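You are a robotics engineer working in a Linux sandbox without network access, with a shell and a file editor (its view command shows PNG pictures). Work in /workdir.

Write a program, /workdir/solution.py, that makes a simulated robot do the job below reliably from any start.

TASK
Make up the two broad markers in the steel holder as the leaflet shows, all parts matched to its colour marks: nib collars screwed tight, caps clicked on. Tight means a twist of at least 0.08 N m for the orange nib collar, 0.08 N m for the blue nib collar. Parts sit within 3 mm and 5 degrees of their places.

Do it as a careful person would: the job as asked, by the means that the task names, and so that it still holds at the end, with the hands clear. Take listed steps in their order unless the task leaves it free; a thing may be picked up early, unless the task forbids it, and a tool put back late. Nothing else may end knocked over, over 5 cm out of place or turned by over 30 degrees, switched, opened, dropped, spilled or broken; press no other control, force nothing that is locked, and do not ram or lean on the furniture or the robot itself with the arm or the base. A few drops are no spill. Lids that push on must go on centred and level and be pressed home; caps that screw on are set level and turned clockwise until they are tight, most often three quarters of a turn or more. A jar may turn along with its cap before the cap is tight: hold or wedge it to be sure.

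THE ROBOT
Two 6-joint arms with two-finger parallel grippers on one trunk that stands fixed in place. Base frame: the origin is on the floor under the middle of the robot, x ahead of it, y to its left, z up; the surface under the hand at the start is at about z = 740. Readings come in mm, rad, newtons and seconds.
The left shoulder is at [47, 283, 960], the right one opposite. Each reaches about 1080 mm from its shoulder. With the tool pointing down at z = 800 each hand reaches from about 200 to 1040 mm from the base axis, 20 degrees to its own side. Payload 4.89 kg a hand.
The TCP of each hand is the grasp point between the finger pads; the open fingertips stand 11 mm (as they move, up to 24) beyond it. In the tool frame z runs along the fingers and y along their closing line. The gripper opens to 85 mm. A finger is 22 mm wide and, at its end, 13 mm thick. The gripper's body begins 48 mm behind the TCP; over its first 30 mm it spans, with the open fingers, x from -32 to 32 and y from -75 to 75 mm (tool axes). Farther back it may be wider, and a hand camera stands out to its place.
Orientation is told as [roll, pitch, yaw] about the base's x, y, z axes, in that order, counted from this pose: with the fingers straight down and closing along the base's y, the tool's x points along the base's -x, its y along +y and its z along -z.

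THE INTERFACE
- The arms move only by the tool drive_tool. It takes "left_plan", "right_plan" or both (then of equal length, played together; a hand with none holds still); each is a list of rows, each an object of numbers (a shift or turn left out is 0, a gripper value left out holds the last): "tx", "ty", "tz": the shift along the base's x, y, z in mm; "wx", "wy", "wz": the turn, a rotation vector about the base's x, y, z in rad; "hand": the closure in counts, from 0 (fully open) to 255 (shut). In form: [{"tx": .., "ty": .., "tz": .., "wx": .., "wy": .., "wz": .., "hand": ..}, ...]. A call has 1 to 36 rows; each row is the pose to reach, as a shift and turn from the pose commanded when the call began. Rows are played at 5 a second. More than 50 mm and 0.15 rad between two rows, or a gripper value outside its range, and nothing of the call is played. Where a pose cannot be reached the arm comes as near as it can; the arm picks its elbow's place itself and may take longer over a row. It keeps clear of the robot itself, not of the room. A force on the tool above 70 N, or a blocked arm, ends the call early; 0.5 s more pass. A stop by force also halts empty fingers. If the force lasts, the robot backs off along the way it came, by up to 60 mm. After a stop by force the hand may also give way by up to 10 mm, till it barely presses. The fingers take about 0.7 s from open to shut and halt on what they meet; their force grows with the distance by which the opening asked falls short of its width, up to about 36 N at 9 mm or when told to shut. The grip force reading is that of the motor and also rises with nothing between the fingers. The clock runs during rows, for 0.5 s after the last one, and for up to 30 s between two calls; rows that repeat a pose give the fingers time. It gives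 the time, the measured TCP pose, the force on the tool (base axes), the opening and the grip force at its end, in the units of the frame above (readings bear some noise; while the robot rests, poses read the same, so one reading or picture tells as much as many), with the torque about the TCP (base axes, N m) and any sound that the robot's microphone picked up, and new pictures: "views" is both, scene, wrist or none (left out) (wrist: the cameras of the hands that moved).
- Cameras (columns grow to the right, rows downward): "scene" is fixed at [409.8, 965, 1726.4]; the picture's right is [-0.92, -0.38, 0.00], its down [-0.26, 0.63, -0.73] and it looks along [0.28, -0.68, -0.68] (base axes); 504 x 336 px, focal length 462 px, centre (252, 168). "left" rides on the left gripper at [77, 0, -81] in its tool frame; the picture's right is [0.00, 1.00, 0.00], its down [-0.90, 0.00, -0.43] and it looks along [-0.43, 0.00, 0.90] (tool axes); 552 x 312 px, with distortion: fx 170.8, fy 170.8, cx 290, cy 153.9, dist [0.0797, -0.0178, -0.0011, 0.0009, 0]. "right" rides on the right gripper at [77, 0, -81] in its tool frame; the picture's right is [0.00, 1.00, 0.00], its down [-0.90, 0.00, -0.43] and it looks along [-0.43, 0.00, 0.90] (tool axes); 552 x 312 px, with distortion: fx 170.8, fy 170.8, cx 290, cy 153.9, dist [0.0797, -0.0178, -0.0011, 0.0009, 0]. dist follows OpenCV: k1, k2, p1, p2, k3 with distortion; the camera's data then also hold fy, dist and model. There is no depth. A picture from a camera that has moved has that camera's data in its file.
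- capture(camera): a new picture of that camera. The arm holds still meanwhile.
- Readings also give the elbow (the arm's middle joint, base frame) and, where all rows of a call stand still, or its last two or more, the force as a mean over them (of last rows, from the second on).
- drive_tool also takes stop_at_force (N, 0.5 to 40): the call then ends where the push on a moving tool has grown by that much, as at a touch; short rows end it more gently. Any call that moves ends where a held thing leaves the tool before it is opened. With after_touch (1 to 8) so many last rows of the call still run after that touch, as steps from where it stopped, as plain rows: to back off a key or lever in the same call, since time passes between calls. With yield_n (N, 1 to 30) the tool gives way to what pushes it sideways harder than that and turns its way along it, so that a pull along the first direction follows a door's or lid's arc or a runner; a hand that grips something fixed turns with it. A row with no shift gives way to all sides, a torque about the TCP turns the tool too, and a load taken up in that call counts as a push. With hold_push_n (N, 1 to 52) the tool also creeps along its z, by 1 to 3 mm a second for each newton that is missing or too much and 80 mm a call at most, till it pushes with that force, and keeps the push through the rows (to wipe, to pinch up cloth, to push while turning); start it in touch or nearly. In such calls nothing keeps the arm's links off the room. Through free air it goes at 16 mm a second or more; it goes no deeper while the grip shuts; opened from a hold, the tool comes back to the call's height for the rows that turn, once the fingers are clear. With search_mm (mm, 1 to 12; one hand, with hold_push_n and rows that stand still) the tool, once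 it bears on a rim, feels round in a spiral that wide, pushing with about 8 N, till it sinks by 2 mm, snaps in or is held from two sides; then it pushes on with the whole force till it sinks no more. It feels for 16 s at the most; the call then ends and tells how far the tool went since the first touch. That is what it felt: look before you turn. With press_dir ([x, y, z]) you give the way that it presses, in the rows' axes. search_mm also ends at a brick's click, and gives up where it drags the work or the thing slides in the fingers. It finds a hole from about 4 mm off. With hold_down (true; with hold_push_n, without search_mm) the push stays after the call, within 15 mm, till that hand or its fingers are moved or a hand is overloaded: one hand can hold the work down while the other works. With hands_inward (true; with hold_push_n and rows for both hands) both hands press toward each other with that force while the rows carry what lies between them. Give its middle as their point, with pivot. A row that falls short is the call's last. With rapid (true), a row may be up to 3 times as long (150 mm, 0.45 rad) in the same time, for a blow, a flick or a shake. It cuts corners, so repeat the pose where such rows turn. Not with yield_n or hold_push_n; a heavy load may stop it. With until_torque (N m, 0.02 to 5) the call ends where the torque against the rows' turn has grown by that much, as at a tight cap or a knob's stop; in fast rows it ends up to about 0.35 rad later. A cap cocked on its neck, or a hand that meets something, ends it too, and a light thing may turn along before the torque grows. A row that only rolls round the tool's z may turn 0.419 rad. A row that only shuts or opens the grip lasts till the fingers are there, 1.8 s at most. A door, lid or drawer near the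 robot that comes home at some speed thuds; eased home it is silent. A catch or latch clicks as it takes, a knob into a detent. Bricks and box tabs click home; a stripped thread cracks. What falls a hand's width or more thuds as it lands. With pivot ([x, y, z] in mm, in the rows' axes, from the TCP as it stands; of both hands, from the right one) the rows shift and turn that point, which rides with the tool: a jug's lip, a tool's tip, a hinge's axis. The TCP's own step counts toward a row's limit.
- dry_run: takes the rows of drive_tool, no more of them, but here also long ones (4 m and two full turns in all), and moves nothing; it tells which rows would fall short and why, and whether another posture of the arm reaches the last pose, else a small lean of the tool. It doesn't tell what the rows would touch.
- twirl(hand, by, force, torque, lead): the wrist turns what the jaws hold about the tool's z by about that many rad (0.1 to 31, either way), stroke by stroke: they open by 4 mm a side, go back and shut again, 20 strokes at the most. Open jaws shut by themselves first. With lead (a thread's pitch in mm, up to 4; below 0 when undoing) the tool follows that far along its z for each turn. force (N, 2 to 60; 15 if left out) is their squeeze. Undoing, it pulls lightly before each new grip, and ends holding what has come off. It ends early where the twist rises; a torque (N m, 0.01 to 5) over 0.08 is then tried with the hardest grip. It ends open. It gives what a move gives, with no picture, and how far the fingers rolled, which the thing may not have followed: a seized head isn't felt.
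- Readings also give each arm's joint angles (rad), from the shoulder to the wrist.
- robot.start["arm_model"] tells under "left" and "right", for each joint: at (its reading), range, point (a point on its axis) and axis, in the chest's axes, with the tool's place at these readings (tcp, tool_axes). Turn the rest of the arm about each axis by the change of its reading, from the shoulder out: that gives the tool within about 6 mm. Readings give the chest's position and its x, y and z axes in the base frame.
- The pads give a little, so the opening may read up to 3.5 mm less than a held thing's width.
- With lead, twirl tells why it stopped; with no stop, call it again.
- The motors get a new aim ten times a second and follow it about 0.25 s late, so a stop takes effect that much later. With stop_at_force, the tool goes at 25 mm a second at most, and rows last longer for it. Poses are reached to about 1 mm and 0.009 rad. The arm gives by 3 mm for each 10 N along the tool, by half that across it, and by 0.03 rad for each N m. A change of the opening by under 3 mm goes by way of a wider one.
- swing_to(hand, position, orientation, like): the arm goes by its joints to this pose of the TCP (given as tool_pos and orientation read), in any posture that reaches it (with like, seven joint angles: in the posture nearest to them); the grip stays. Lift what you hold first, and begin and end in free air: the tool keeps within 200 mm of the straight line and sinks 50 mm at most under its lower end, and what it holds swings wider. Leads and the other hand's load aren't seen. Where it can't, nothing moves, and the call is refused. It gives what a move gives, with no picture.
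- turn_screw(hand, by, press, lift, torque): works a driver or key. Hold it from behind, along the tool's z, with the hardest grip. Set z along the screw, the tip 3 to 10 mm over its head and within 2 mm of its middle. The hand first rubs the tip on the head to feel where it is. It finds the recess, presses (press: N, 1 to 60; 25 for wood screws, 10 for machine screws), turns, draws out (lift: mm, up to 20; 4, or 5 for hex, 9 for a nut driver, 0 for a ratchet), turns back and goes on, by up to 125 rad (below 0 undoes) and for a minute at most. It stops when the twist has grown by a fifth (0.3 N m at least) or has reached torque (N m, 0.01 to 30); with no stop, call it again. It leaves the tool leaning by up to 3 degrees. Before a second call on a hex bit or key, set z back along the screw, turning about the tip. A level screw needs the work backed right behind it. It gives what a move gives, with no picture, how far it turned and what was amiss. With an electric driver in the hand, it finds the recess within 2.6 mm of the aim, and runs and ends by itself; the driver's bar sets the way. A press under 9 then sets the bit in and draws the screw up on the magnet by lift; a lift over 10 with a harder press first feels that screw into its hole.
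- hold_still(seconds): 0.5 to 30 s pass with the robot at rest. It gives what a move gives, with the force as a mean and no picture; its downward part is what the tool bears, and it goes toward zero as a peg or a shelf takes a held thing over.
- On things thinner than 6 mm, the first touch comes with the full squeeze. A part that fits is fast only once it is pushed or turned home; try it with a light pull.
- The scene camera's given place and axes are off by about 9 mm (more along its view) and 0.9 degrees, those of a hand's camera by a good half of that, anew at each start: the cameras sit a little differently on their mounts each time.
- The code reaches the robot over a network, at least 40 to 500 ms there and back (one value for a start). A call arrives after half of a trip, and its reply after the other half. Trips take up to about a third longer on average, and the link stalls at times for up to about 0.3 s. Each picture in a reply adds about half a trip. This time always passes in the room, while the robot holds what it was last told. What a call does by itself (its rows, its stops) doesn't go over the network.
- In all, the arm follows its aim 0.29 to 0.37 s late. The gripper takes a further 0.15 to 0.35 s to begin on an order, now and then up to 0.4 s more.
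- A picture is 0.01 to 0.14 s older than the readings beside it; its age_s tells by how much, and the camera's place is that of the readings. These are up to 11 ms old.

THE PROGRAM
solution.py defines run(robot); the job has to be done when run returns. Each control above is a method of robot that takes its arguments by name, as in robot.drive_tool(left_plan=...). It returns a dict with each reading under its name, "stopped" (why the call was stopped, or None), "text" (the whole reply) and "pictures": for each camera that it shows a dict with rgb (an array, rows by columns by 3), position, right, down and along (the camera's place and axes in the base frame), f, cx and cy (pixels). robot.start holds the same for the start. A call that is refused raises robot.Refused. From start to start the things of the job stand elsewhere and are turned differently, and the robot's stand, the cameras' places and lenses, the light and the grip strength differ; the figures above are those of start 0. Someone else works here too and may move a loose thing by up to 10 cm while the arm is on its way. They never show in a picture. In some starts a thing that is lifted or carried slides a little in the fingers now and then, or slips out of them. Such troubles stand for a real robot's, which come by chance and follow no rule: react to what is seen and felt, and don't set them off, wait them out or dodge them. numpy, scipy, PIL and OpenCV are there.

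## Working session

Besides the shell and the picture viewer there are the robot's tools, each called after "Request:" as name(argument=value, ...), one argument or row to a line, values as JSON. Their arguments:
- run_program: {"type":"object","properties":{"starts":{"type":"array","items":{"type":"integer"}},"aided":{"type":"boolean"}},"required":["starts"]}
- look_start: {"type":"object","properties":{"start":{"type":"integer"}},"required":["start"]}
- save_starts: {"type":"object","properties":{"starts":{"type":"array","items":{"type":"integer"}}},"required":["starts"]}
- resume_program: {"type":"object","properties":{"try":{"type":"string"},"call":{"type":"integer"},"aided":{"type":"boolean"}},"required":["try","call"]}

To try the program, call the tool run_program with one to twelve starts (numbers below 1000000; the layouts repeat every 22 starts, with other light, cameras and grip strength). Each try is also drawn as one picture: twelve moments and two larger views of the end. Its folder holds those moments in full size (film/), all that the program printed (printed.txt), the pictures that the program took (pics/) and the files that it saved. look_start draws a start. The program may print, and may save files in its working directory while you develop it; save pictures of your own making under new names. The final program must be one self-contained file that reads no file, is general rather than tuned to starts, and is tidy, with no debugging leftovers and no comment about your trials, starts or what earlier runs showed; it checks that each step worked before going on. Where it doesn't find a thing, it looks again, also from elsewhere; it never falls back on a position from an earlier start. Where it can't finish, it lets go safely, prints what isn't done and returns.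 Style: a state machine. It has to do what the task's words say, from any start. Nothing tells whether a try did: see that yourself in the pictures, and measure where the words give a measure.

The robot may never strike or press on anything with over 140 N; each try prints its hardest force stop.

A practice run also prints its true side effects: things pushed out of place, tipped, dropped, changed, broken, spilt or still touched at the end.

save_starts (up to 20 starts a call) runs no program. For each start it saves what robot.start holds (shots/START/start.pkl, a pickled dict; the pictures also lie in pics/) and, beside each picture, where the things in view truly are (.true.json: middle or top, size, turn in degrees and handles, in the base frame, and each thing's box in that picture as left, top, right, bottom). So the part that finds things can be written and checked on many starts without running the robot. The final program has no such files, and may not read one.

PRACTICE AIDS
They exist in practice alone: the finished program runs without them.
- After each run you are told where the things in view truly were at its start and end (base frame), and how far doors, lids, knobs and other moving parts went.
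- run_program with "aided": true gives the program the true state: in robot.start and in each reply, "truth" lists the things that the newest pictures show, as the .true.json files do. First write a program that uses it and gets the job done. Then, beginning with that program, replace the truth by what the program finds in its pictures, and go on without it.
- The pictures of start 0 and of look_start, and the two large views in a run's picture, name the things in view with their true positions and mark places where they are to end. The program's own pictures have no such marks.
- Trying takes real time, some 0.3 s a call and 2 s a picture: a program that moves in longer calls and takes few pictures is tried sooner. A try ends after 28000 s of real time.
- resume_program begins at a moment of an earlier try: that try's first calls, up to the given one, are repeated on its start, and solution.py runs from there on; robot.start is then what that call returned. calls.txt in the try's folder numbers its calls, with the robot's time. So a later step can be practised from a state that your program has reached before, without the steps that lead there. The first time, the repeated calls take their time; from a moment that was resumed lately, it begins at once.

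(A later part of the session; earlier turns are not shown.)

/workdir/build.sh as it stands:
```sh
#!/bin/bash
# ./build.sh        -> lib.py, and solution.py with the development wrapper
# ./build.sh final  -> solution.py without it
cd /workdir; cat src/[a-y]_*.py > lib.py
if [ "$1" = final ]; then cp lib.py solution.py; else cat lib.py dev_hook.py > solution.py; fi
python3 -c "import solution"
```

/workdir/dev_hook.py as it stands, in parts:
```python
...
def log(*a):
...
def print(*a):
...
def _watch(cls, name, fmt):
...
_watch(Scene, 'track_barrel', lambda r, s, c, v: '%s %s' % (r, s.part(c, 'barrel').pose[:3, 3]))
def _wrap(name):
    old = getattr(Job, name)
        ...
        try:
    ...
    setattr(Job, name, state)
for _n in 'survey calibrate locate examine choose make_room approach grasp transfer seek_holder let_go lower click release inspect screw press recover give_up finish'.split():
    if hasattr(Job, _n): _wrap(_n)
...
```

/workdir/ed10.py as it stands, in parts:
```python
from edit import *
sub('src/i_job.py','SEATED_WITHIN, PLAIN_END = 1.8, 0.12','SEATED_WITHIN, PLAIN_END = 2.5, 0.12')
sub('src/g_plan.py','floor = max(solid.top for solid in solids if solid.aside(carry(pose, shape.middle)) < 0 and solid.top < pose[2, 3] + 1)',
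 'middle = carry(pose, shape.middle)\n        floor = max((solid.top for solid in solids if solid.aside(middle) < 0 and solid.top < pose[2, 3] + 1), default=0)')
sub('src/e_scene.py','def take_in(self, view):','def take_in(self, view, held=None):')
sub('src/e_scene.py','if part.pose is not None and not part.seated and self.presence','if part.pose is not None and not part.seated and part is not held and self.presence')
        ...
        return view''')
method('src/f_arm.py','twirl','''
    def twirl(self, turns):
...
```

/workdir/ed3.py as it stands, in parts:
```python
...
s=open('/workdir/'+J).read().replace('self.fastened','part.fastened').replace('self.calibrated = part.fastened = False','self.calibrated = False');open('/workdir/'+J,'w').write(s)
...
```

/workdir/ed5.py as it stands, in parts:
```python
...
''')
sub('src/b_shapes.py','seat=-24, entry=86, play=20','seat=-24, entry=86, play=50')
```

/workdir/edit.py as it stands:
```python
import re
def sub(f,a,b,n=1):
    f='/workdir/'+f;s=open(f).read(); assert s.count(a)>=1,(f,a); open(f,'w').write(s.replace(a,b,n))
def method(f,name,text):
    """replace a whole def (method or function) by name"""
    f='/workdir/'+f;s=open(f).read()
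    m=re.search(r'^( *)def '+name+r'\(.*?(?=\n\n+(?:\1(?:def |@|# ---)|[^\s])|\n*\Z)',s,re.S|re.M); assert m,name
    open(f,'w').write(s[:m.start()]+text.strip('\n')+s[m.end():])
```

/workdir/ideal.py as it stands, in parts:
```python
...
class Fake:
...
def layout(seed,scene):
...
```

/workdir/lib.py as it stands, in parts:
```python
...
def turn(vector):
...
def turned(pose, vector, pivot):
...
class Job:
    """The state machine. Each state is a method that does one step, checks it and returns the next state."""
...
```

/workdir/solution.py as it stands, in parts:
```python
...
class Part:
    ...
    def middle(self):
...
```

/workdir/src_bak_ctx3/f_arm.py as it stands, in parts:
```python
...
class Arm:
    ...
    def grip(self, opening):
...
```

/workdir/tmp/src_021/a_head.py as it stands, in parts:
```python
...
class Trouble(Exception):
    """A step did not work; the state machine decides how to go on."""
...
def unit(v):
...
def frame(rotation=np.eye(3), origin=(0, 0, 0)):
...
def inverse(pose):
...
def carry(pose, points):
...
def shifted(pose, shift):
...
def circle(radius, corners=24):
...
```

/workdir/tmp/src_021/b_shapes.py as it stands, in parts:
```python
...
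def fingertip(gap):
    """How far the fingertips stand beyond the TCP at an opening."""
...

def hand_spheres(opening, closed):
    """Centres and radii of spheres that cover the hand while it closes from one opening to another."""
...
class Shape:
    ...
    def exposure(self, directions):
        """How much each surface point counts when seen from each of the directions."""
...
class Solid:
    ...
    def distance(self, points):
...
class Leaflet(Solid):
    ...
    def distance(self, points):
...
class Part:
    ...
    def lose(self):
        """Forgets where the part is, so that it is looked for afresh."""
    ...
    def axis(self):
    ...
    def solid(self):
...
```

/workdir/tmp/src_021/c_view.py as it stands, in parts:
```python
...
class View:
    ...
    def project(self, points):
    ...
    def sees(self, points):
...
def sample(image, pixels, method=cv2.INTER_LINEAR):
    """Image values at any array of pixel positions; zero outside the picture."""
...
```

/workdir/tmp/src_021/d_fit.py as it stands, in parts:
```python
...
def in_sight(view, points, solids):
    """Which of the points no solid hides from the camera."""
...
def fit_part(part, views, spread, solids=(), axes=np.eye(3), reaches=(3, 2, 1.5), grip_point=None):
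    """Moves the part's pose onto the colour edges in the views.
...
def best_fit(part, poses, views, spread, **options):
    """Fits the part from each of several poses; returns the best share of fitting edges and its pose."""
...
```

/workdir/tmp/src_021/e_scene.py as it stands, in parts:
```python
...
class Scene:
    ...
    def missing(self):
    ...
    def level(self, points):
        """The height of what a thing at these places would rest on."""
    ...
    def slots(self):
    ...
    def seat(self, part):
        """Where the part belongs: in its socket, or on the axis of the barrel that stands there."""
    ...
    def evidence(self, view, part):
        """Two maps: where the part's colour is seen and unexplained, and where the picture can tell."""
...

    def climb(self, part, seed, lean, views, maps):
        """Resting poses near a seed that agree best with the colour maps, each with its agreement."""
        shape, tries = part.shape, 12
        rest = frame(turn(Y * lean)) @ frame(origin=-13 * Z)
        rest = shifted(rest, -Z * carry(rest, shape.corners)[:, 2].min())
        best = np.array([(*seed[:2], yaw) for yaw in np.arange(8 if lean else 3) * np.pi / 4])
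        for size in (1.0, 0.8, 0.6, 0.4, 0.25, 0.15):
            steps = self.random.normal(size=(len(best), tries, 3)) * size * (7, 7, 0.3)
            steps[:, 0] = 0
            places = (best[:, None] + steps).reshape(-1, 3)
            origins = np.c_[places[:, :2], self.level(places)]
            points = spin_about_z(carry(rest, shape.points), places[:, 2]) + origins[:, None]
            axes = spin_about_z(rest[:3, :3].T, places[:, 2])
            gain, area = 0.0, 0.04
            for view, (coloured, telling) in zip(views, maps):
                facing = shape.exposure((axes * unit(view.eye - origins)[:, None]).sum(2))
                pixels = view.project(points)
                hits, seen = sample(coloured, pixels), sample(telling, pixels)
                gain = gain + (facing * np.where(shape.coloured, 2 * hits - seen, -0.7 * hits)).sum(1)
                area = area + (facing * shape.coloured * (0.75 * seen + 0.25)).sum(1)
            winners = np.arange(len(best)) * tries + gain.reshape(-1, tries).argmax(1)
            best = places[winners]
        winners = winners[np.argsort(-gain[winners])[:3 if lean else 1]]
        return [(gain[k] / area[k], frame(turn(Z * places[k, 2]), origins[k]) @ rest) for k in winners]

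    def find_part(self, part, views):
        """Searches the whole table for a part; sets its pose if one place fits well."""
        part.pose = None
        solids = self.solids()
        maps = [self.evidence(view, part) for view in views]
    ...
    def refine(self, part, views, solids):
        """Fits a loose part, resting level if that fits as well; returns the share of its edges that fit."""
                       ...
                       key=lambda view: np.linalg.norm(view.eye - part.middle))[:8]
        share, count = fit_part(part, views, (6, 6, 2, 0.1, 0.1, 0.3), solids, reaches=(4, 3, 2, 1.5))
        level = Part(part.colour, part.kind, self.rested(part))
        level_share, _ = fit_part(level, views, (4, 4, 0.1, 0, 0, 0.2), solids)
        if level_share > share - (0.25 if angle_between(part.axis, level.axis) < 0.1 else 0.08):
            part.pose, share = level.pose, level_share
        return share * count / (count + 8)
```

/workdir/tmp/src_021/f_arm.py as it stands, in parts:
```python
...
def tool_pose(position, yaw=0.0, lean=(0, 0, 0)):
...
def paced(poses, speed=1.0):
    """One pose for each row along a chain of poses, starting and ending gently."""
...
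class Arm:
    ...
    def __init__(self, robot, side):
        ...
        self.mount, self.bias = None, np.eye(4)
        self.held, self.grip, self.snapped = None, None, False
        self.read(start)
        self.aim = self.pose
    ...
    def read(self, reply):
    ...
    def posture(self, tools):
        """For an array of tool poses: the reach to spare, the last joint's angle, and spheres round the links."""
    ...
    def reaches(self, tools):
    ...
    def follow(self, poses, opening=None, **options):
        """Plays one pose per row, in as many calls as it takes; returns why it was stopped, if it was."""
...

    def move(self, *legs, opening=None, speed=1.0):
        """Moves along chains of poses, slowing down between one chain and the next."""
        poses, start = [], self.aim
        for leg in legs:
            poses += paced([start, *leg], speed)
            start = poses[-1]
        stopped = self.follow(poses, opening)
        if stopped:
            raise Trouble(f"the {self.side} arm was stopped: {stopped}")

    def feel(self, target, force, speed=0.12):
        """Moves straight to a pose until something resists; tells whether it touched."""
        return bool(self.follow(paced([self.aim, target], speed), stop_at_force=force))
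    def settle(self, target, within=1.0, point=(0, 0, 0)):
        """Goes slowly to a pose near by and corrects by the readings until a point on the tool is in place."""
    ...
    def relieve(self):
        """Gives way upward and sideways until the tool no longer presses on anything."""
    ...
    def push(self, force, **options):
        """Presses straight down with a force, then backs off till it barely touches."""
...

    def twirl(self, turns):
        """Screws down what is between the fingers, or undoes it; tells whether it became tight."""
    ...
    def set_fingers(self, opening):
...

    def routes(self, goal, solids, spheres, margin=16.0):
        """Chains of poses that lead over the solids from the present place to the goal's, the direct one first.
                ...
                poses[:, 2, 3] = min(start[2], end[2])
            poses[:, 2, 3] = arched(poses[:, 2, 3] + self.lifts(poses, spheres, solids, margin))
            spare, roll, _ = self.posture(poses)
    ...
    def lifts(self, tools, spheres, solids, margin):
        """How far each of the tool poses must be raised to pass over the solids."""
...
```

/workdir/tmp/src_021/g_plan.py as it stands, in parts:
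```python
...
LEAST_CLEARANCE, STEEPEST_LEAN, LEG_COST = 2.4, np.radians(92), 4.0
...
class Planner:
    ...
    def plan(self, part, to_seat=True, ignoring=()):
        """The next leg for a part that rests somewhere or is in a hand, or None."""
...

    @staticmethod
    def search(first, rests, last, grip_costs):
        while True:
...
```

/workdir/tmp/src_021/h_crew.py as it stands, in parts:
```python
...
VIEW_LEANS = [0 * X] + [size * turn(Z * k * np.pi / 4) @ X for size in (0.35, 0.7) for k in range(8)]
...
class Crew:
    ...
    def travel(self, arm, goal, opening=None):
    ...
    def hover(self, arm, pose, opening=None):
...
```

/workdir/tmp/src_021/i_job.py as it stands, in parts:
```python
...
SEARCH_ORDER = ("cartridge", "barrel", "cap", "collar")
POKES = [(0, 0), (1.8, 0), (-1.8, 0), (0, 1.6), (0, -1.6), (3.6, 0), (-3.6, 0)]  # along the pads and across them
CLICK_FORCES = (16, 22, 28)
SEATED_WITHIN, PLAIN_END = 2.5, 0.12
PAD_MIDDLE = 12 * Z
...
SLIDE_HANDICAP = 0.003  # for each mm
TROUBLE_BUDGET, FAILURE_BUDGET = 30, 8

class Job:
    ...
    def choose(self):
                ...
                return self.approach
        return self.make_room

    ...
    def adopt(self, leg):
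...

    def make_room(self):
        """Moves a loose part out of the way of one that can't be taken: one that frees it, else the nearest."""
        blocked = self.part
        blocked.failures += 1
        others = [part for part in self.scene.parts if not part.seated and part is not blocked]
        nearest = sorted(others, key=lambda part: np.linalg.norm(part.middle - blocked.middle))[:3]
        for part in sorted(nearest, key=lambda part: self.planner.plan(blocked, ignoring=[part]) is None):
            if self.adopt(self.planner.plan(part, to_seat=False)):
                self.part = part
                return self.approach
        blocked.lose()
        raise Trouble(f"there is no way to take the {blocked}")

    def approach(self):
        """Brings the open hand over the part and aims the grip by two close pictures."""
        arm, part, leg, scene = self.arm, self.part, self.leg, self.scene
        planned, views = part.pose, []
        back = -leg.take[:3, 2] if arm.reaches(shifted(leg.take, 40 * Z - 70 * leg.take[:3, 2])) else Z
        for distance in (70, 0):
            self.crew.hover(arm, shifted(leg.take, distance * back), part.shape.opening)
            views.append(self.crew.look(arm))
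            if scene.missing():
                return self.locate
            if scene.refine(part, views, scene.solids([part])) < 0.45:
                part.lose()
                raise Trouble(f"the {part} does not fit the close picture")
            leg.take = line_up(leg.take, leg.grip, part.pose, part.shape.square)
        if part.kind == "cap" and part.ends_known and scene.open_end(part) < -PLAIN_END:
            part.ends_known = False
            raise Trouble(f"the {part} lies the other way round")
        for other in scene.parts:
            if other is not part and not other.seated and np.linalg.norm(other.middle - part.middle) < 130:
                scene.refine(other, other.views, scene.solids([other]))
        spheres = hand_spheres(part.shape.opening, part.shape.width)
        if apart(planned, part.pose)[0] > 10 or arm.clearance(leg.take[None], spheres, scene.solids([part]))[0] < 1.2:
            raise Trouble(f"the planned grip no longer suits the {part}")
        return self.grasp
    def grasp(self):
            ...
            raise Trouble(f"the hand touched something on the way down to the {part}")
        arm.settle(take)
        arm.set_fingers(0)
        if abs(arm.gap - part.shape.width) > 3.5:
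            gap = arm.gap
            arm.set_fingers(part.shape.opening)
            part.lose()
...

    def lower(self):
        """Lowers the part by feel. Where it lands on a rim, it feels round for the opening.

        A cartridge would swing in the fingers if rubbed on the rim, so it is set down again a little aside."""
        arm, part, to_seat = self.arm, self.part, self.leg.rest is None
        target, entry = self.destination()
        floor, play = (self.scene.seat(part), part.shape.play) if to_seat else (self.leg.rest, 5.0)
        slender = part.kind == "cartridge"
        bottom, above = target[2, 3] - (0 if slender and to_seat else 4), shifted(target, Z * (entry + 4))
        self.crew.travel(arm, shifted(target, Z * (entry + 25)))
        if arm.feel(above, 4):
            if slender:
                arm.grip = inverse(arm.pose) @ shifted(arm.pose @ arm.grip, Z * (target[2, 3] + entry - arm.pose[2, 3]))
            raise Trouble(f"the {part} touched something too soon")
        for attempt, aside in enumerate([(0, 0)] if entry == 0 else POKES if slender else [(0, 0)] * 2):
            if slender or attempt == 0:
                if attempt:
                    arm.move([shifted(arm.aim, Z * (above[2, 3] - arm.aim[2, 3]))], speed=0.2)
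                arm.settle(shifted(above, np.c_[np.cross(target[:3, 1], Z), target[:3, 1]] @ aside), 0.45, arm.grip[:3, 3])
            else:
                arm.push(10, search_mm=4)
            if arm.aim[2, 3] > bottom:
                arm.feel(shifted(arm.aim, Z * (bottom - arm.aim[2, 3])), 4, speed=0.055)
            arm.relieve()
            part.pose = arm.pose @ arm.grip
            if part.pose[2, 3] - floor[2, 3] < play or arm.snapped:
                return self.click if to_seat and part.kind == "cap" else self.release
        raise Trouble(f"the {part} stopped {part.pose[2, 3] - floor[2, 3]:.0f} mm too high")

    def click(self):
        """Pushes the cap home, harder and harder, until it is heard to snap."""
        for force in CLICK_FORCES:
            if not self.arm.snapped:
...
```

```bash
cd /workdir; cat > ed11.py <<'EOF'
from edit import *
A='src/f_arm.py'
sub(A,'''        self.held, self.grip, self.snapped = None, None, False
''','''        self.held, self.grip, self.snapped, self.bumped = None, None, False, False
''')
method(A,'move','''
    def move(self, *legs, opening=None, speed=1.0):
        """Moves along chains of poses, slowing down between one chain and the next; by feel after a bump."""
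        poses, start = [], self.aim
        for leg in legs:
            poses += paced([start, *leg], speed)
            start = poses[-1]
        stopped = self.follow(poses, opening, **({"stop_at_force": 12} if self.bumped else {}))
        if stopped:
            self.bumped |= "force" in stopped
            raise Trouble(f"the {self.side} arm was stopped: {stopped}")
''')
sub(A,'''    def routes(self, goal, solids, spheres, margin=16.0):''','''    def routes(self, goal, solids, spheres):''')
sub(A,'''self.lifts(poses, spheres, solids, margin))''','''self.lifts(poses, spheres, solids, 40.0 if self.bumped else 16.0))''')
sub(A,'''    def twirl(self, turns):''','''    def rub(self, shift, force):
        """Slides level over what is under the tool, pressing down on it."""
        self.follow(paced([self.aim, shifted(self.aim, shift)], 0.11), hold_push_n=force, press_dir=[0, 0, -1])
        self.relieve()

    def twirl(self, turns):''')

E='src/e_scene.py'
method(E,'climb','''
    def climb(self, part, seed, lean, views, maps):
        """Poses near a seed that agree best with the colour maps, each with its agreement.

        With a lean the part rests level; with none it may be propped up on something."""
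        shape, propped = part.shape, lean is None
        starts = itertools.product((0.7, 1.2, 1.95, 2.45) if propped else [lean], np.arange(3 if lean == 0 else 8) * np.pi / 4)
        best, tries, pivot = np.array([(*seed, *start) for start in starts]), 12, shape.middle if propped else 13 * Z
        for size in (1.0, 0.8, 0.6, 0.4, 0.25, 0.15) * (1 + propped):
            steps = self.random.normal(size=(len(best), tries, 5)) * size * (7, 7, 7, 0.2 * propped, 0.3)
            steps[:, 0] = 0
            places = (best[:, None] + steps).reshape(-1, 5)
            rotations = Rotation.from_euler("yz", places[:, 3:]).as_matrix()
            origins = places[:, :3] - rotations @ pivot
            resting = self.level(places) - (rotations[:, 2] @ shape.corners.T).min(1)
            origins[:, 2] = origins[:, 2] if propped else resting
            points = shape.points @ np.swapaxes(rotations, 1, 2) + origins[:, None]
            gain, area = 0.0, 0.04
            for view, (coloured, telling) in zip(views, maps):
                facing = shape.exposure((unit(view.eye - origins)[:, None] @ rotations)[:, 0])
                pixels = view.project(points)
                hits, seen = sample(coloured, pixels), sample(telling, pixels)
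                gain = gain + (facing * np.where(shape.coloured, 2 * hits - seen, -0.7 * hits)).sum(1)
                area = area + (facing * shape.coloured * (0.75 * seen + 0.25)).sum(1)
            winners = np.arange(len(best)) * tries + gain.reshape(-1, tries).argmax(1)
            best = places[winners]
        winners = winners[np.argsort(-gain[winners])[:1 if lean == 0 else 3]]
        return [(gain[k] / area[k], frame(rotations[k], origins[k])) for k in winners]
''')
method(E,'guess_poses','') if 'guess_poses' in open(E).read() else None
method(E,'find_part','''
    def guesses(self, part, views, solids):
        """Batches of poses with their agreements, the likely ones first: in a slot, resting level, propped up."""
        if part.kind == "cartridge":
            yield [(1.0, slot) for slot in self.slots()]
        maps = [self.evidence(view, part) for view in views]
        seeds = self.seeds(part, views, maps)
        for leans in (part.shape.leans, [None])[:1 + (part.last_place is not None and len(views) > 2)]:
            batch = []
            for seed in seeds:
                useful = [k for k, view in enumerate(views) if view.sees(seed) and in_sight(view, seed[None], solids)[0]]
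                useful = sorted(useful, key=lambda k: np.linalg.norm(views[k].eye - seed))[:8]
                for lean in leans if useful else ():
                    batch += self.climb(part, seed, lean, [views[k] for k in useful], [maps[k] for k in useful])
            yield batch

    def find_part(self, part, views):
        """Searches the whole table for a part; sets its pose if one place fits well."""
        part.pose = None
        solids, best, best_share = self.solids(), None, 0.55
        for batch in self.guesses(part, views, solids):
            for agreement, pose in sorted(batch, key=lambda guess: -guess[0])[:7]:
                trial = Part(part.colour, part.kind, pose)
                share = self.refine(trial, views, solids) if agreement > 0.1 else 0.0
                if share > best_share:
                    best, best_share = trial.pose, share
            if best is not None:
                break
        part.pose = best
''')
sub(E,'''        share, count = fit_part(part, views, (6, 6, 2, 0.1, 0.1, 0.3), solids, reaches=(4, 3, 2, 1.5))
''','''        share, count = fit_part(part, views, (6, 6, 2, 0.1, 0.1, 0.3), solids, reaches=(4, 3, 2, 1.5))
        if part.kind == "cartridge" and not part.standing:  # its sides fit wherever it lies along them
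            slid = [shifted(part.pose, slide * part.axis) for slide in range(-30, 31, 6)]
            share, part.pose = best_fit(part, slid, views, (3, 3, 1, 0.03, 0.03, 0.05), solids=solids)
''')

P='src/g_plan.py'
sub(P,'''    @staticmethod
    def search(''','''    def strokes(self, part, along, across):
        """Level shifts that would bring a part into the open, the best first. A round one rolls half as far sideways."""
        points, rolling = carry(part.pose, part.shape.points), not (part.standing or part.shape.square)
        walls = [solid for solid in self.scene.solids([part]) if solid.top > points[:, 2].min() + 3]
        lengths, merits = range(-120, 121, 30), {}
        for forward, sideways in itertools.product(lengths, (-24, 0, 24) if rolling else lengths):
            moved = forward * along + sideways / (1 + rolling) * across
            swept, end = points + np.linspace(0.2, 1, 9)[:, None, None] * moved, part.middle + moved
            jam = -min(min(wall.distance(swept).min() for wall in walls), 0)
            room = min(min(wall.aside(end) for wall in walls), 55, end[0] - self.scene.holder.place[0] + 100)
            if 0 < np.hypot(forward, sideways) <= 120:
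                merits[forward, sideways] = room - 3 * jam - 0.06 * np.hypot(forward, sideways) + self.scene.random.exponential(part.failures)
        return [forward * along + sideways * across for forward, sideways in sorted(merits, key=merits.get, reverse=True)[:12]]

    def plan_drag(self, part):
        """An arm, the pose in which its shut fingertips rest on the part, and the shift that frees the part; or None."""
        along = X if part.standing else unit(part.axis * (1, 1, 0))
        across, yaw = np.cross(Z, along), np.arctan2(along[1], along[0])
        solids, (low, high) = self.scene.solids([part]), part.shape.hold
        tools, costs = [], []
        for quarter, lean, aside, share in itertools.product(range(4), VIEW_LEANS[:9], (0, 7, -7), (0.5, 0.2, 0.8)):
            spot = carry(part.pose, Z * (low + share * (high - low))) + aside * across
            spot[2] = part.solid().top if part.standing else spot[2] + part.shape.width / 2
            tools.append(tool_pose(spot, yaw + quarter * np.pi / 2, lean) @ frame(origin=-fingertip(0) * Z))
            costs.append(4 * np.linalg.norm(lean) + 0.15 * abs(aside) + abs(share - 0.5))
        for shift in self.strokes(part, along, across):
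            ways = np.array([[shifted(tool, step) for step in [70 * Z, *np.linspace(0 * Z, shift, 6)]] for tool in tools])
            options = []
            for arm in self.arms:
                for k in np.flatnonzero(arm.reaches(ways).all(1)):
                    clearance = arm.clearance(ways[k], hand_spheres(0, 0), solids).min()
                    if clearance > LEAST_CLEARANCE:
                        options.append((costs[k] + 6 / clearance + abs(arm.posture(tools[k])[1]) / 3, arm, tools[k], shift))
            if options:
                return min(options, key=lambda option: option[0])[1:]
        return None

    @staticmethod
    def search(''')
B='src/b_shapes.py'
sub(B,'''def hand_spheres(''','''@functools.lru_cache(16)
def hand_spheres(''')

J='src/i_job.py'
sub(J,'''POKES = [(0, 0), (1.8, 0), (-1.8, 0), (0, 1.6), (0, -1.6), (3.6, 0), (-3.6, 0)]  # along the pads and across them
''','''POKES = [(0, 0), *circle(1.5, 6), *circle(2.8, 12)[1::2]]
''')
sub(J,'''SEATED_WITHIN, PLAIN_END = 2.5, 0.12''','''SEATED_WITHIN, ON_THE_NECK, PLAIN_END = 2.5, 12.0, 0.12''')
sub(J,'''TROUBLE_BUDGET, FAILURE_BUDGET = 30, 8''','''TROUBLE_BUDGET, FAILURE_BUDGET = 40, 12''')
method(J,'make_room','''
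    def make_room(self):
        """Moves a loose neighbour out of the way of a part that can't be taken, if that helps."""
        blocked = self.part
        blocked.failures += 1
        near = [part for part in self.scene.parts if not part.seated and 0 < np.linalg.norm(part.middle - blocked.middle) < 200]
        if near and self.planner.plan(blocked, ignoring=near):
            near = sorted(near, key=lambda part: np.linalg.norm(part.middle - blocked.middle))[:3]
            for part in sorted(near, key=lambda part: self.planner.plan(blocked, ignoring=[part]) is None):
                if self.adopt(self.planner.plan(part, to_seat=False)):
                    self.part = part
                    return self.approach
        return self.drag

    def drag(self):
        """Drags a part that no grip fits into the open, with the shut fingertips pressed lightly on it."""
        part, scene = self.part, self.scene
        self.crew.look_at(part.middle, np.pi, 1.45, 190)
        if scene.missing():
            return self.locate
        scene.refine(part, part.views, scene.solids([part]))
        if self.adopt(self.planner.plan(part)):
            return self.approach
        stroke = self.planner.plan_drag(part)
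        if stroke is None:
            part.lose()
            raise Trouble(f"there is no way to get at the {part}")
        self.arm, pose, shift = stroke
        self.crew.hover(self.arm, pose, 1.0)
        self.arm.settle(self.arm.aim)
        if self.arm.feel(shifted(pose, -6 * Z), 3):
            self.arm.rub(shift, 4)
        part.pose = shifted(part.pose, shift)
        part.lose()
        return self.locate
''')
sub(J,'''        arm.settle(take)
        arm.set_fingers(0)
''','''        arm.settle(take)
        if part.kind == "cartridge" and abs(part.axis[2]) < 0.03:  # so thin that the fingertips need all the depth there is
            arm.feel(shifted(take, -7 * Z), 3, speed=0.055)
        arm.set_fingers(0)
''')
method(J,'lower','''
    def lower(self):
        """Lowers the part by feel. Where it lands on a rim, it feels round for the opening.

        A cartridge would swing in the fingers if rubbed on the rim, so it is set down again a little aside.
        A collar on the neck may have caught the thread and would lift the barrel, so it is left there to be screwed."""
        arm, part, to_seat = self.arm, self.part, self.leg.rest is None
        target, entry = self.destination()
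        floor, play = (self.scene.seat(part), part.shape.play) if to_seat else (self.leg.rest, 5.0)
        slender = part.kind == "cartridge"
        bottom, above = target[2, 3] - (0 if slender and to_seat else 4), shifted(target, Z * (entry + 4))
        self.crew.travel(arm, shifted(target, Z * (entry + 25)))
        if arm.feel(above, 4):
            if slender:
                arm.grip = inverse(arm.pose) @ shifted(arm.pose @ arm.grip, Z * (target[2, 3] + entry - arm.pose[2, 3]))
            raise Trouble(f"the {part} touched something too soon")
        for attempt, aside in enumerate([(0, 0)] if entry == 0 else POKES if slender else [(0, 0)] * 2):
            if slender or attempt == 0:
                if attempt:
                    arm.move([shifted(arm.aim, Z * (above[2, 3] - arm.aim[2, 3]))], speed=0.2)
                arm.settle(shifted(above, (*aside, 0)), 0.45, arm.grip[:3, 3])
            else:
                arm.push(10, search_mm=4)
            if arm.aim[2, 3] > bottom:
                arm.feel(shifted(arm.aim, Z * (bottom - arm.aim[2, 3])), 4, speed=0.055)
            arm.relieve()
            part.pose = arm.pose @ arm.grip
            height = part.pose[2, 3] - floor[2, 3]
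            if height < play or arm.snapped or part.kind == "collar" and attempt and height < ON_THE_NECK:
                return self.click if to_seat and part.kind == "cap" else self.release
        raise Trouble(f"the {part} stopped {height:.0f} mm too high")
''')
EOF
python3 ed11.py; sed -i 's/choose make_room approach/choose make_room drag approach/' dev_hook.py
cat >> /tmp/x.py <<'EOF'
EOF
python3 - <<'EOF'
from edit import *
sub('dev_hook.py',"def _wrap(name):","""_watch(Planner, 'plan_drag', lambda r, s, p: 'none' if r is None else '%s tool %s z %s shift %s' % (r[0].side, r[1][:3, 3], r[1][:3, 2].round(2).tolist(), r[2]))
def _wrap(name):""")
EOF
./build.sh; grep -n "spin_about_z" src/*.py; sed -n 1,60p ideal.py; cat replay.py
```

```text
src/e_scene.py:5:def spin_about_z(points, yaws):
src/e_scene.py:139:                points = spin_about_z(spots, places[:, 2]) + (places * (1, 1, 0))[:, None]
"""planner/route test on random layouts with an ideal robot and perfect sight: python3 ideal.py FROM TO [-v]"""
import os;os.environ['OMP_NUM_THREADS']='1'
import sys,pickle,time,lib,numpy as np,traceback
from lib import *
np.set_printoptions(precision=1,suppress=True,linewidth=200)
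START=pickle.load(open('shots/0/start.pkl','rb'))
V='-v' in sys.argv
class Fake:
    class Refused(Exception): pass
    def __init__(s): s.start=START;s.job=None;s.rows=0;s.gap={k:85. for k in SIDES};s.T={};s.least=99
    def reply(s):
        r={'text':'heard: snap rose to the torque','stopped':None}
        for k,T in s.T.items():
            r[k+'_orientation']=Rotation.from_matrix(T[:3,:3]@TOOL_DOWN).as_euler('xyz');r[k+'_tool_pos']=T[:3,3];r[k+'_force']=np.zeros(3);r[k+'_finger_gap']=s.gap[k]
        return r
    def drive_tool(s,**kw):
        k='left' if 'left_plan' in kw else 'right';rows=kw[k+'_plan'];T0=s.T[k];s.rows+=len(rows);arm=s.job.crew.arms[k=='right'];prev=T0;Ts=[]
        assert len(rows)<=36
        for r in rows:
            T=frame(turn([r['wx'],r['wy'],r['wz']])@T0[:3,:3],T0[:3,3]+[r['tx'],r['ty'],r['tz']])
            d,a=apart(prev,T);assert d<50 and a<.15,(d,a);prev=T;Ts.append(T)
            if 'hand' in r:
                s.gap[k]=85.2-.3347*r['hand']
                if r['hand']>252: s.gap[k]=s.job.part.shape.width
        sp,roll,_=arm.posture(np.array(Ts))
        if sp.min()<-4.5 or np.abs(roll).max()>3.054: raise Trouble('OUT OF REACH spare %.0f roll %.2f'%(sp.min(),np.abs(roll).max()))
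        s.T[k]=T;return s.reply()
    def twirl(s,**kw): return s.reply()
def layout(seed,scene):
    g=np.random.default_rng(seed)
    hx=g.choice([726,726,726,776]);hy=g.choice([-75,-25,25,75,125])
    scene.holder=Holder([hx,hy,784,0],1);yaw=g.uniform(-.3,.18)
    scene.leaflet=Leaflet(np.array([hx+g.uniform(348,440),hy+g.uniform(-20,105),740]),yaw,LEAFLET_HALF,740+LEAFLET_HEIGHT)
    for p,slot in zip(scene.parts[2:4],scene.slots()[::-1]): p.pose=slot
    for p in scene.parts:
        while p.pose is None:
            xy=np.array([hx+g.uniform(-122,238),hy+g.uniform(-320,325),0]);lean=0 if g.random()<.72 else g.choice(p.shape.leans[1:])
            R=turn(Z*g.uniform(0,6.3))@turn(Y*lean);pose=frame(R,xy-R@p.shape.middle);c=carry(pose,p.shape.corners);lv=scene.level(c)
            if np.ptp(lv)>0 or lv[0]>750: continue
            pose=shifted(pose,Z*(lv[0]-c[:,2].min()+.4));pts=carry(pose,p.shape.points)
            if min(s.aside(pts).min() for s in scene.solids()[2:])<GAP or scene.leaflet.aside(pts).min()<15: continue
            p.pose=pose
GAP=float(os.environ.get('GAP',18))
def trial(seed):
    rb=Fake();job=Job(rb);rb.job=job;s=job.scene;msgs=[]
    for a in job.crew.arms: a.bias=np.eye(4);a.aim=a.pose;rb.T[a.side]=a.pose
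    layout(seed,s);job.calibrated=True;log=[]
    lib.print=lambda *a:msgs.append(' '.join(map(str,a)))
    def look(arm):
        if arm.held: arm.held.pose=arm.pose@arm.grip
    job.crew.look=look;s.refine=lambda *a:1.;s.open_end=lambda c:1.;s.track_holder=s.track_barrel=lambda *a,**k:True;job.update_grip=lambda v:0.
    s.fit_in_seat=lambda p,v:(1.,s.seat(p))
    for p in s.parts:
        def lose(p=p): p.seated=False
        p.lose=lose
    old=job.adopt
    def adopt(leg):
        if leg: log.append('%s%s:%.0f%s'%(job.part.colour[0],job.part.kind[:3],leg.cost,'' if leg.rest is None else 'r'))
        if V:
            import solution;print(job.part,job.part.middle,job.part.axis,leg and solution._desc(leg))
import sys,pickle,cv2,os,glob
def unpack(r):
    if isinstance(r,str): return r
    return dict(r,pictures={k:dict(p,rgb=cv2.imread(p['file'])[:,:,::-1].copy()) for k,p in r['pictures'].items()})
def load_rec(run):
    d=glob.glob(f'/workdir/runs/{run}*')[0];rec=pickle.load(open(d+'/rec.pkl','rb'))
    files={c:sorted(glob.glob(f'{d}/pics/*_{c}.png'),key=lambda f:int(os.path.basename(f).split('_')[0])) for c in ('left','right','scene')}
    for r in rec:
        if not isinstance(r,str):
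            for k,p in r['pictures'].items(): p['file']=files[k].pop(0)
    return rec
class Replay:
    replay=True
    class Refused(Exception): pass
    def __init__(s,run,stop=None):
        s.rec=load_rec(run);s.start=unpack(s.rec[0]);s.k=0;s.stop=stop
    def next(s,**kw):
        s.k+=1
        if s.k>=len(s.rec) or s.k==s.stop: raise KeyboardInterrupt
        r=unpack(s.rec[s.k])
        if isinstance(r,str): raise s.Refused(r)
        return r
    drive_tool=twirl=capture=hold_still=next
def job_at(run,stop,mod=None):
    import lib
    mod=mod or lib
    j=mod.Job(Replay(run,stop))
    try: j.run()
    except KeyboardInterrupt: pass
    return j
if __name__=='__main__':
    import solution
    os.chdir('/workdir/tmp')
    try: solution.run(Replay(sys.argv[1]))
    except KeyboardInterrupt: pass
```

```bash
cd /workdir; cat > inject2.py <<'EOF'


# ================================================================ fault injection (development only): drops near the holder
_ONCE = set()
def _once(key):
    if key in _ONCE: return False
    _ONCE.add(key); log('   !!! INJECT', key); return True
def _patch(cls, name):
    old = getattr(cls, name)
    def deco(f):
        def new(*a, **k): return f(old, *a, **k)
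        new.__name__ = name
        setattr(cls, name, new)
    return deco
_G = []
def _rng(job):
    if not _G: _G.append(np.random.default_rng(int(abs(job.robot.start['left_tool_pos'][0] * 1000 + job.robot.start['right_tool_pos'][1] * 10))))
    return _G[0]
@_patch(Job, 'transfer')
def _(old, job):
    g, part, arm = _rng(job), job.part, job.arm
    key = 'drop ' + (str(part) if part.kind == 'cartridge' else 'other')
    if len(_G) < 2: _G.append(g.choice(['barrel', 'collar', 'cap', 'cap']))
    if part.kind in ('cartridge', _G[1]) and key not in _ONCE:
        for k in range(30):
            spot = carry(job.scene.holder.pose, (g.uniform(40, 100), g.uniform(-60, 60), -30))
            pose = shifted(arm.aim, spot - carry(arm.aim @ arm.grip, part.shape.middle))
            if part.kind != 'cartridge':
                pose = turned(pose, np.r_[g.normal(size=2) * 0.45, g.normal()], spot)
            if arm.reaches(shifted(pose, Z * 100)) and arm.reaches(pose): break
        _once(key)
        job.crew.hover(arm, pose)
        arm.move([shifted(arm.aim, Z * g.uniform(0, 15))], speed=0.3)
        held = arm.held
        arm.set_fingers(part.shape.opening)
        arm.move([shifted(arm.aim, Z * 50)], speed=0.4)
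        arm.set_fingers(0)
        arm.held = held
        raise Trouble('injected drop')
    return old(job)
_OFF = [np.zeros(3)]
@_patch(Job, 'lower')
def _(old, job):
    if job.leg.rest is None and job.part.kind == 'collar' and _once('neck'):
        a = _rng(job).uniform(0, 6.283)
        _OFF[0] = _rng(job).uniform(1.8, 3) * np.array([np.cos(a), np.sin(a), 0]); log('   offset', _OFF[0])
    try: return old(job)
    finally: _OFF[0] = np.zeros(3)
@_patch(Arm, 'push')
def _(old, arm, force, **k):
    if not _OFF[0].any(): old(arm, force, **k)
@_patch(Job, 'destination')
def _(old, job):
    t, e = old(job)
    return shifted(t, _OFF[0]), e
EOF
python3 - <<'EOF'
import numpy as np, lib, time, pickle
from lib import *
from replay import *
np.set_printoptions(precision=1,suppress=True,linewidth=200)
import ideal
EOF
cat > t25.py <<'EOF'
import sys; sys.argv=['x','0','0']
from ideal import *
for seed in range(12):
    rb=Fake();job=Job(rb);rb.job=job;s=job.scene
    for a in job.crew.arms: a.bias=np.eye(4);a.aim=a.pose;rb.T[a.side]=a.pose
    layout(seed,s);g=np.random.default_rng(seed)
    p=s.parts[[3,3,5,7,1,7][seed%6]]
    for q in s.parts[:s.parts.index(p)]: q.pose=s.seat(q);q.seated=True
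    for k in range(10000):
        xy=carry(s.holder.pose,(g.uniform(40,100),g.uniform(-50,50),0));R=turn(Z*(np.pi/2+g.normal()*.3))@turn(Y*np.pi/2)
        p.pose=frame(R,xy-R@p.shape.middle);p.pose=shifted(p.pose,Z*(748.4-carry(p.pose,p.shape.corners)[:,2].min()))
        if min(q.aside(carry(p.pose,p.shape.points)).min() for q in s.solids([p])[2:])>0: break
    print(seed,p,p.middle-s.holder.place[:3],p.axis)
    for it in range(3):
        t=time.process_time();leg=job.planner.plan(p)
        if leg: print('   grip',leg.cost);break
        r=job.planner.plan_drag(p);print('   drag',r and (r[0].side,r[1][:3,3]-s.holder.place[:3],r[1][:3,2],r[2]),'%.0fs'%(time.process_time()-t))
        if not r: break
        p.pose=shifted(p.pose,r[2])
EOF
time python3 t25.py
```

```text
0 blue cartridge [ 78.2 -23.  -29.3] [-0.2  1.   0. ]
   drag ('left', array([81.1, -1.9, -0.1]), array([-0.2, -0.2, -0.9]), array([-23.6,  -4.6,   0. ])) 10s
   drag ('left', array([57.6, -6.5, -0.1]), array([-0.2, -0.2, -0.9]), array([23.6,  4.6,  0. ])) 8s
   drag ('left', array([81.1, -1.9, -0.1]), array([-0.2, -0.2, -0.9]), array([-23.6,  -4.6,   0. ])) 8s
1 blue cartridge [ 70.7  45.  -29.3] [-0.1  1.   0. ]
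   drag ('left', array([69.2, 60.5,  1.4]), array([ 0.,  0., -1.]), array([-32.8,  87.2,   0. ])) 10s
   grip 8.849100423122556
2 blue collar [ 79.4   6.2 -20.9] [0.1 1.  0. ]
   drag ('right', array([ 77.4, -15.9,  18.3]), array([ 0.,  0., -1.]), array([ -11.2, -119.5,    0. ])) 13s
   grip 4.741732958000117
3 blue cap [ 74.9 -40.6 -20.9] [0.1 1.  0. ]
   drag ('right', array([ 80.8, -46.5,  16.8]), array([-0.2,  0.2, -0.9]), array([ -5.8, -89.8,   0. ])) 17s
   grip 3.9350304913070584
4 blue barrel [ 69.9  -0.6 -20. ] [0. 1. 0.]
   drag ('left', array([69.9, 11.4, 20.2]), array([ 0.,  0., -1.]), array([  -0.1, -120. ,    0. ])) 16s
   grip 8.08108252997077
5 blue cap [ 57.1 -44.6 -20.9] [-0.  1.  0.]
   drag ('right', array([ 63. , -50.5,  16.8]), array([-0.2,  0.2, -0.9]), array([  3., -90.,   0.])) 20s
   grip 4.183535482133338
6 blue cartridge [ 62.5  48.7 -29.3] [0. 1. 0.]
   grip 22.050407700083117
7 blue cartridge [ 77.5  39.7 -29.3] [0.1 1.  0. ]
   grip 8.82651292697164
8 blue collar [ 66.3 -12.7 -20.9] [-0.3  1.   0. ]
   drag ('right', array([ 70.5, -27.1,  18.3]), array([ 0.,  0., -1.]), array([  34. , -115.1,    0. ])) 14s
   grip 4.421543635948488
9 blue cap [ 66.2  -1.5 -20.9] [-0.4  0.9  0. ]
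   drag ('left', array([ 79.1, -11.6,  16.8]), array([-0.3,  0. , -0.9]), array([ -9.6, -37.2,   0. ])) 22s
   drag ('right', array([ 62.5, -44.6,  16.8]), array([-0.2,  0.2, -0.9]), array([ 37. , -82.1,   0. ])) 23s
   grip 4.090293406416542
10 blue barrel [ 71.1 -17.8 -20. ] [0.1 1.  0. ]
   drag ('left', array([72.6, -5.8, 20.2]), array([ 0.,  0., -1.]), array([ 15.2, 119. ,   0. ])) 14s
   grip 3.11860458122192
11 blue cap [ 77.3 -13.1 -20.9] [0. 1. 0.]
   drag ('right', array([83.2, -7.2, 16.8]), array([-0.2, -0.2, -0.9]), array([  -3.5, -119.9,    0. ])) 18s
   grip 3.783354151445255
real	3m59.665s
user	3m55.675s
sys	0m2.078s
```

```bash
cd /workdir; cat > t26.py <<'EOF'
import sys; sys.argv=['x','0','0']
from ideal import *
for seed in [0]:
    rb=Fake();job=Job(rb);rb.job=job;s=job.scene
    for a in job.crew.arms: a.bias=np.eye(4);a.aim=a.pose;rb.T[a.side]=a.pose
    layout(seed,s);g=np.random.default_rng(seed)
    p=s.parts[[3,3,5,7,1,7][seed%6]]
    for q in s.parts[:s.parts.index(p)]: q.pose=s.seat(q);q.seated=True
    for k in range(10000):
        xy=carry(s.holder.pose,(g.uniform(40,100),g.uniform(-50,50),0));R=turn(Z*(np.pi/2+g.normal()*.3))@turn(Y*np.pi/2)
        p.pose=frame(R,xy-R@p.shape.middle);p.pose=shifted(p.pose,Z*(748.4-carry(p.pose,p.shape.corners)[:,2].min()))
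        if min(q.aside(carry(p.pose,p.shape.points)).min() for q in s.solids([p])[2:])>0: break
    print(s.holder.place)
    for q in s.parts: print(q,q.middle-s.holder.place[:3])
    along=p.axis;print(np.array(job.planner.strokes(p,along,np.cross(Z,along))))
EOF
python3 t26.py
```

```text
[776.  75. 784.   0.]
orange barrel [ 0. 40. 17.]
blue barrel [  0. -40.  17.]
orange cartridge [ 0.  40.  23.5]
blue cartridge [ 78.2 -23.  -29.3]
orange collar [ 186.7 -298.3  -28.9]
blue collar [  72.9 -126.7   -9. ]
orange cap [112.2 124.  -17.5]
blue cap [ -50.5 -261.5  -25.5]
[[-23.6  -4.6   0. ]
 [-11.5  58.9   0. ]
 [ -5.7  29.4   0. ]
 [-17.8 -34.   -0. ]
 [  6.4  92.9   0. ]
 [ 11.5 -58.9  -0. ]
 [-29.3  24.9   0. ]
 [-17.2  88.3   0. ]
 [ 12.1  63.5   0. ]
 [-22.9 117.8   0. ]
 [  5.7 -29.4  -0. ]
 [-35.   54.3   0. ]]
```

```bash
cd /workdir; python3 - <<'EOF'
from edit import *
P='src/g_plan.py'
sub(P,'''            room = min(min(wall.aside(end) for wall in walls), 55, end[0] - self.scene.holder.place[0] + 100)
            if 0 < np.hypot(forward, sideways) <= 120:
                merits[forward, sideways] = room - 3 * jam - 0.06 * np.hypot(forward, sideways) + self.scene.random.exponential(part.failures)
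''','''            room = np.clip(min(wall.aside(end) for wall in walls) - part.shape.width / 2, 20, 38)
            if 0 < np.hypot(forward, sideways) <= 120 and end[0] > min(self.scene.holder.place[0] - 80, part.middle[0]):
                merit = 2 * room - 1.5 * jam - 0.06 * np.hypot(forward, sideways)
                merits[forward, sideways] = merit + self.scene.random.exponential(part.failures)
''')
J='src/i_job.py'
sub(J,'''        if near and self.planner.plan(blocked, ignoring=near):''','''        if blocked.failures % 4 == 0 or self.planner.plan(blocked, ignoring=near):''')
sub(J,'''"""Moves a loose neighbour out of the way of a part that can't be taken, if that helps."""''','''"""Moves a loose neighbour out of the way of a part that can't be taken, if that helps or dragging doesn't."""''')
EOF
./build.sh; python3 t26.py | tail -12 | head -3; cat inject2.py >> solution.py; python3 -c "import solution"
```

```text
[[-23.6  -4.6   0. ]
 [-11.5  58.9   0. ]
 [  5.7 -29.4  -0. ]
```

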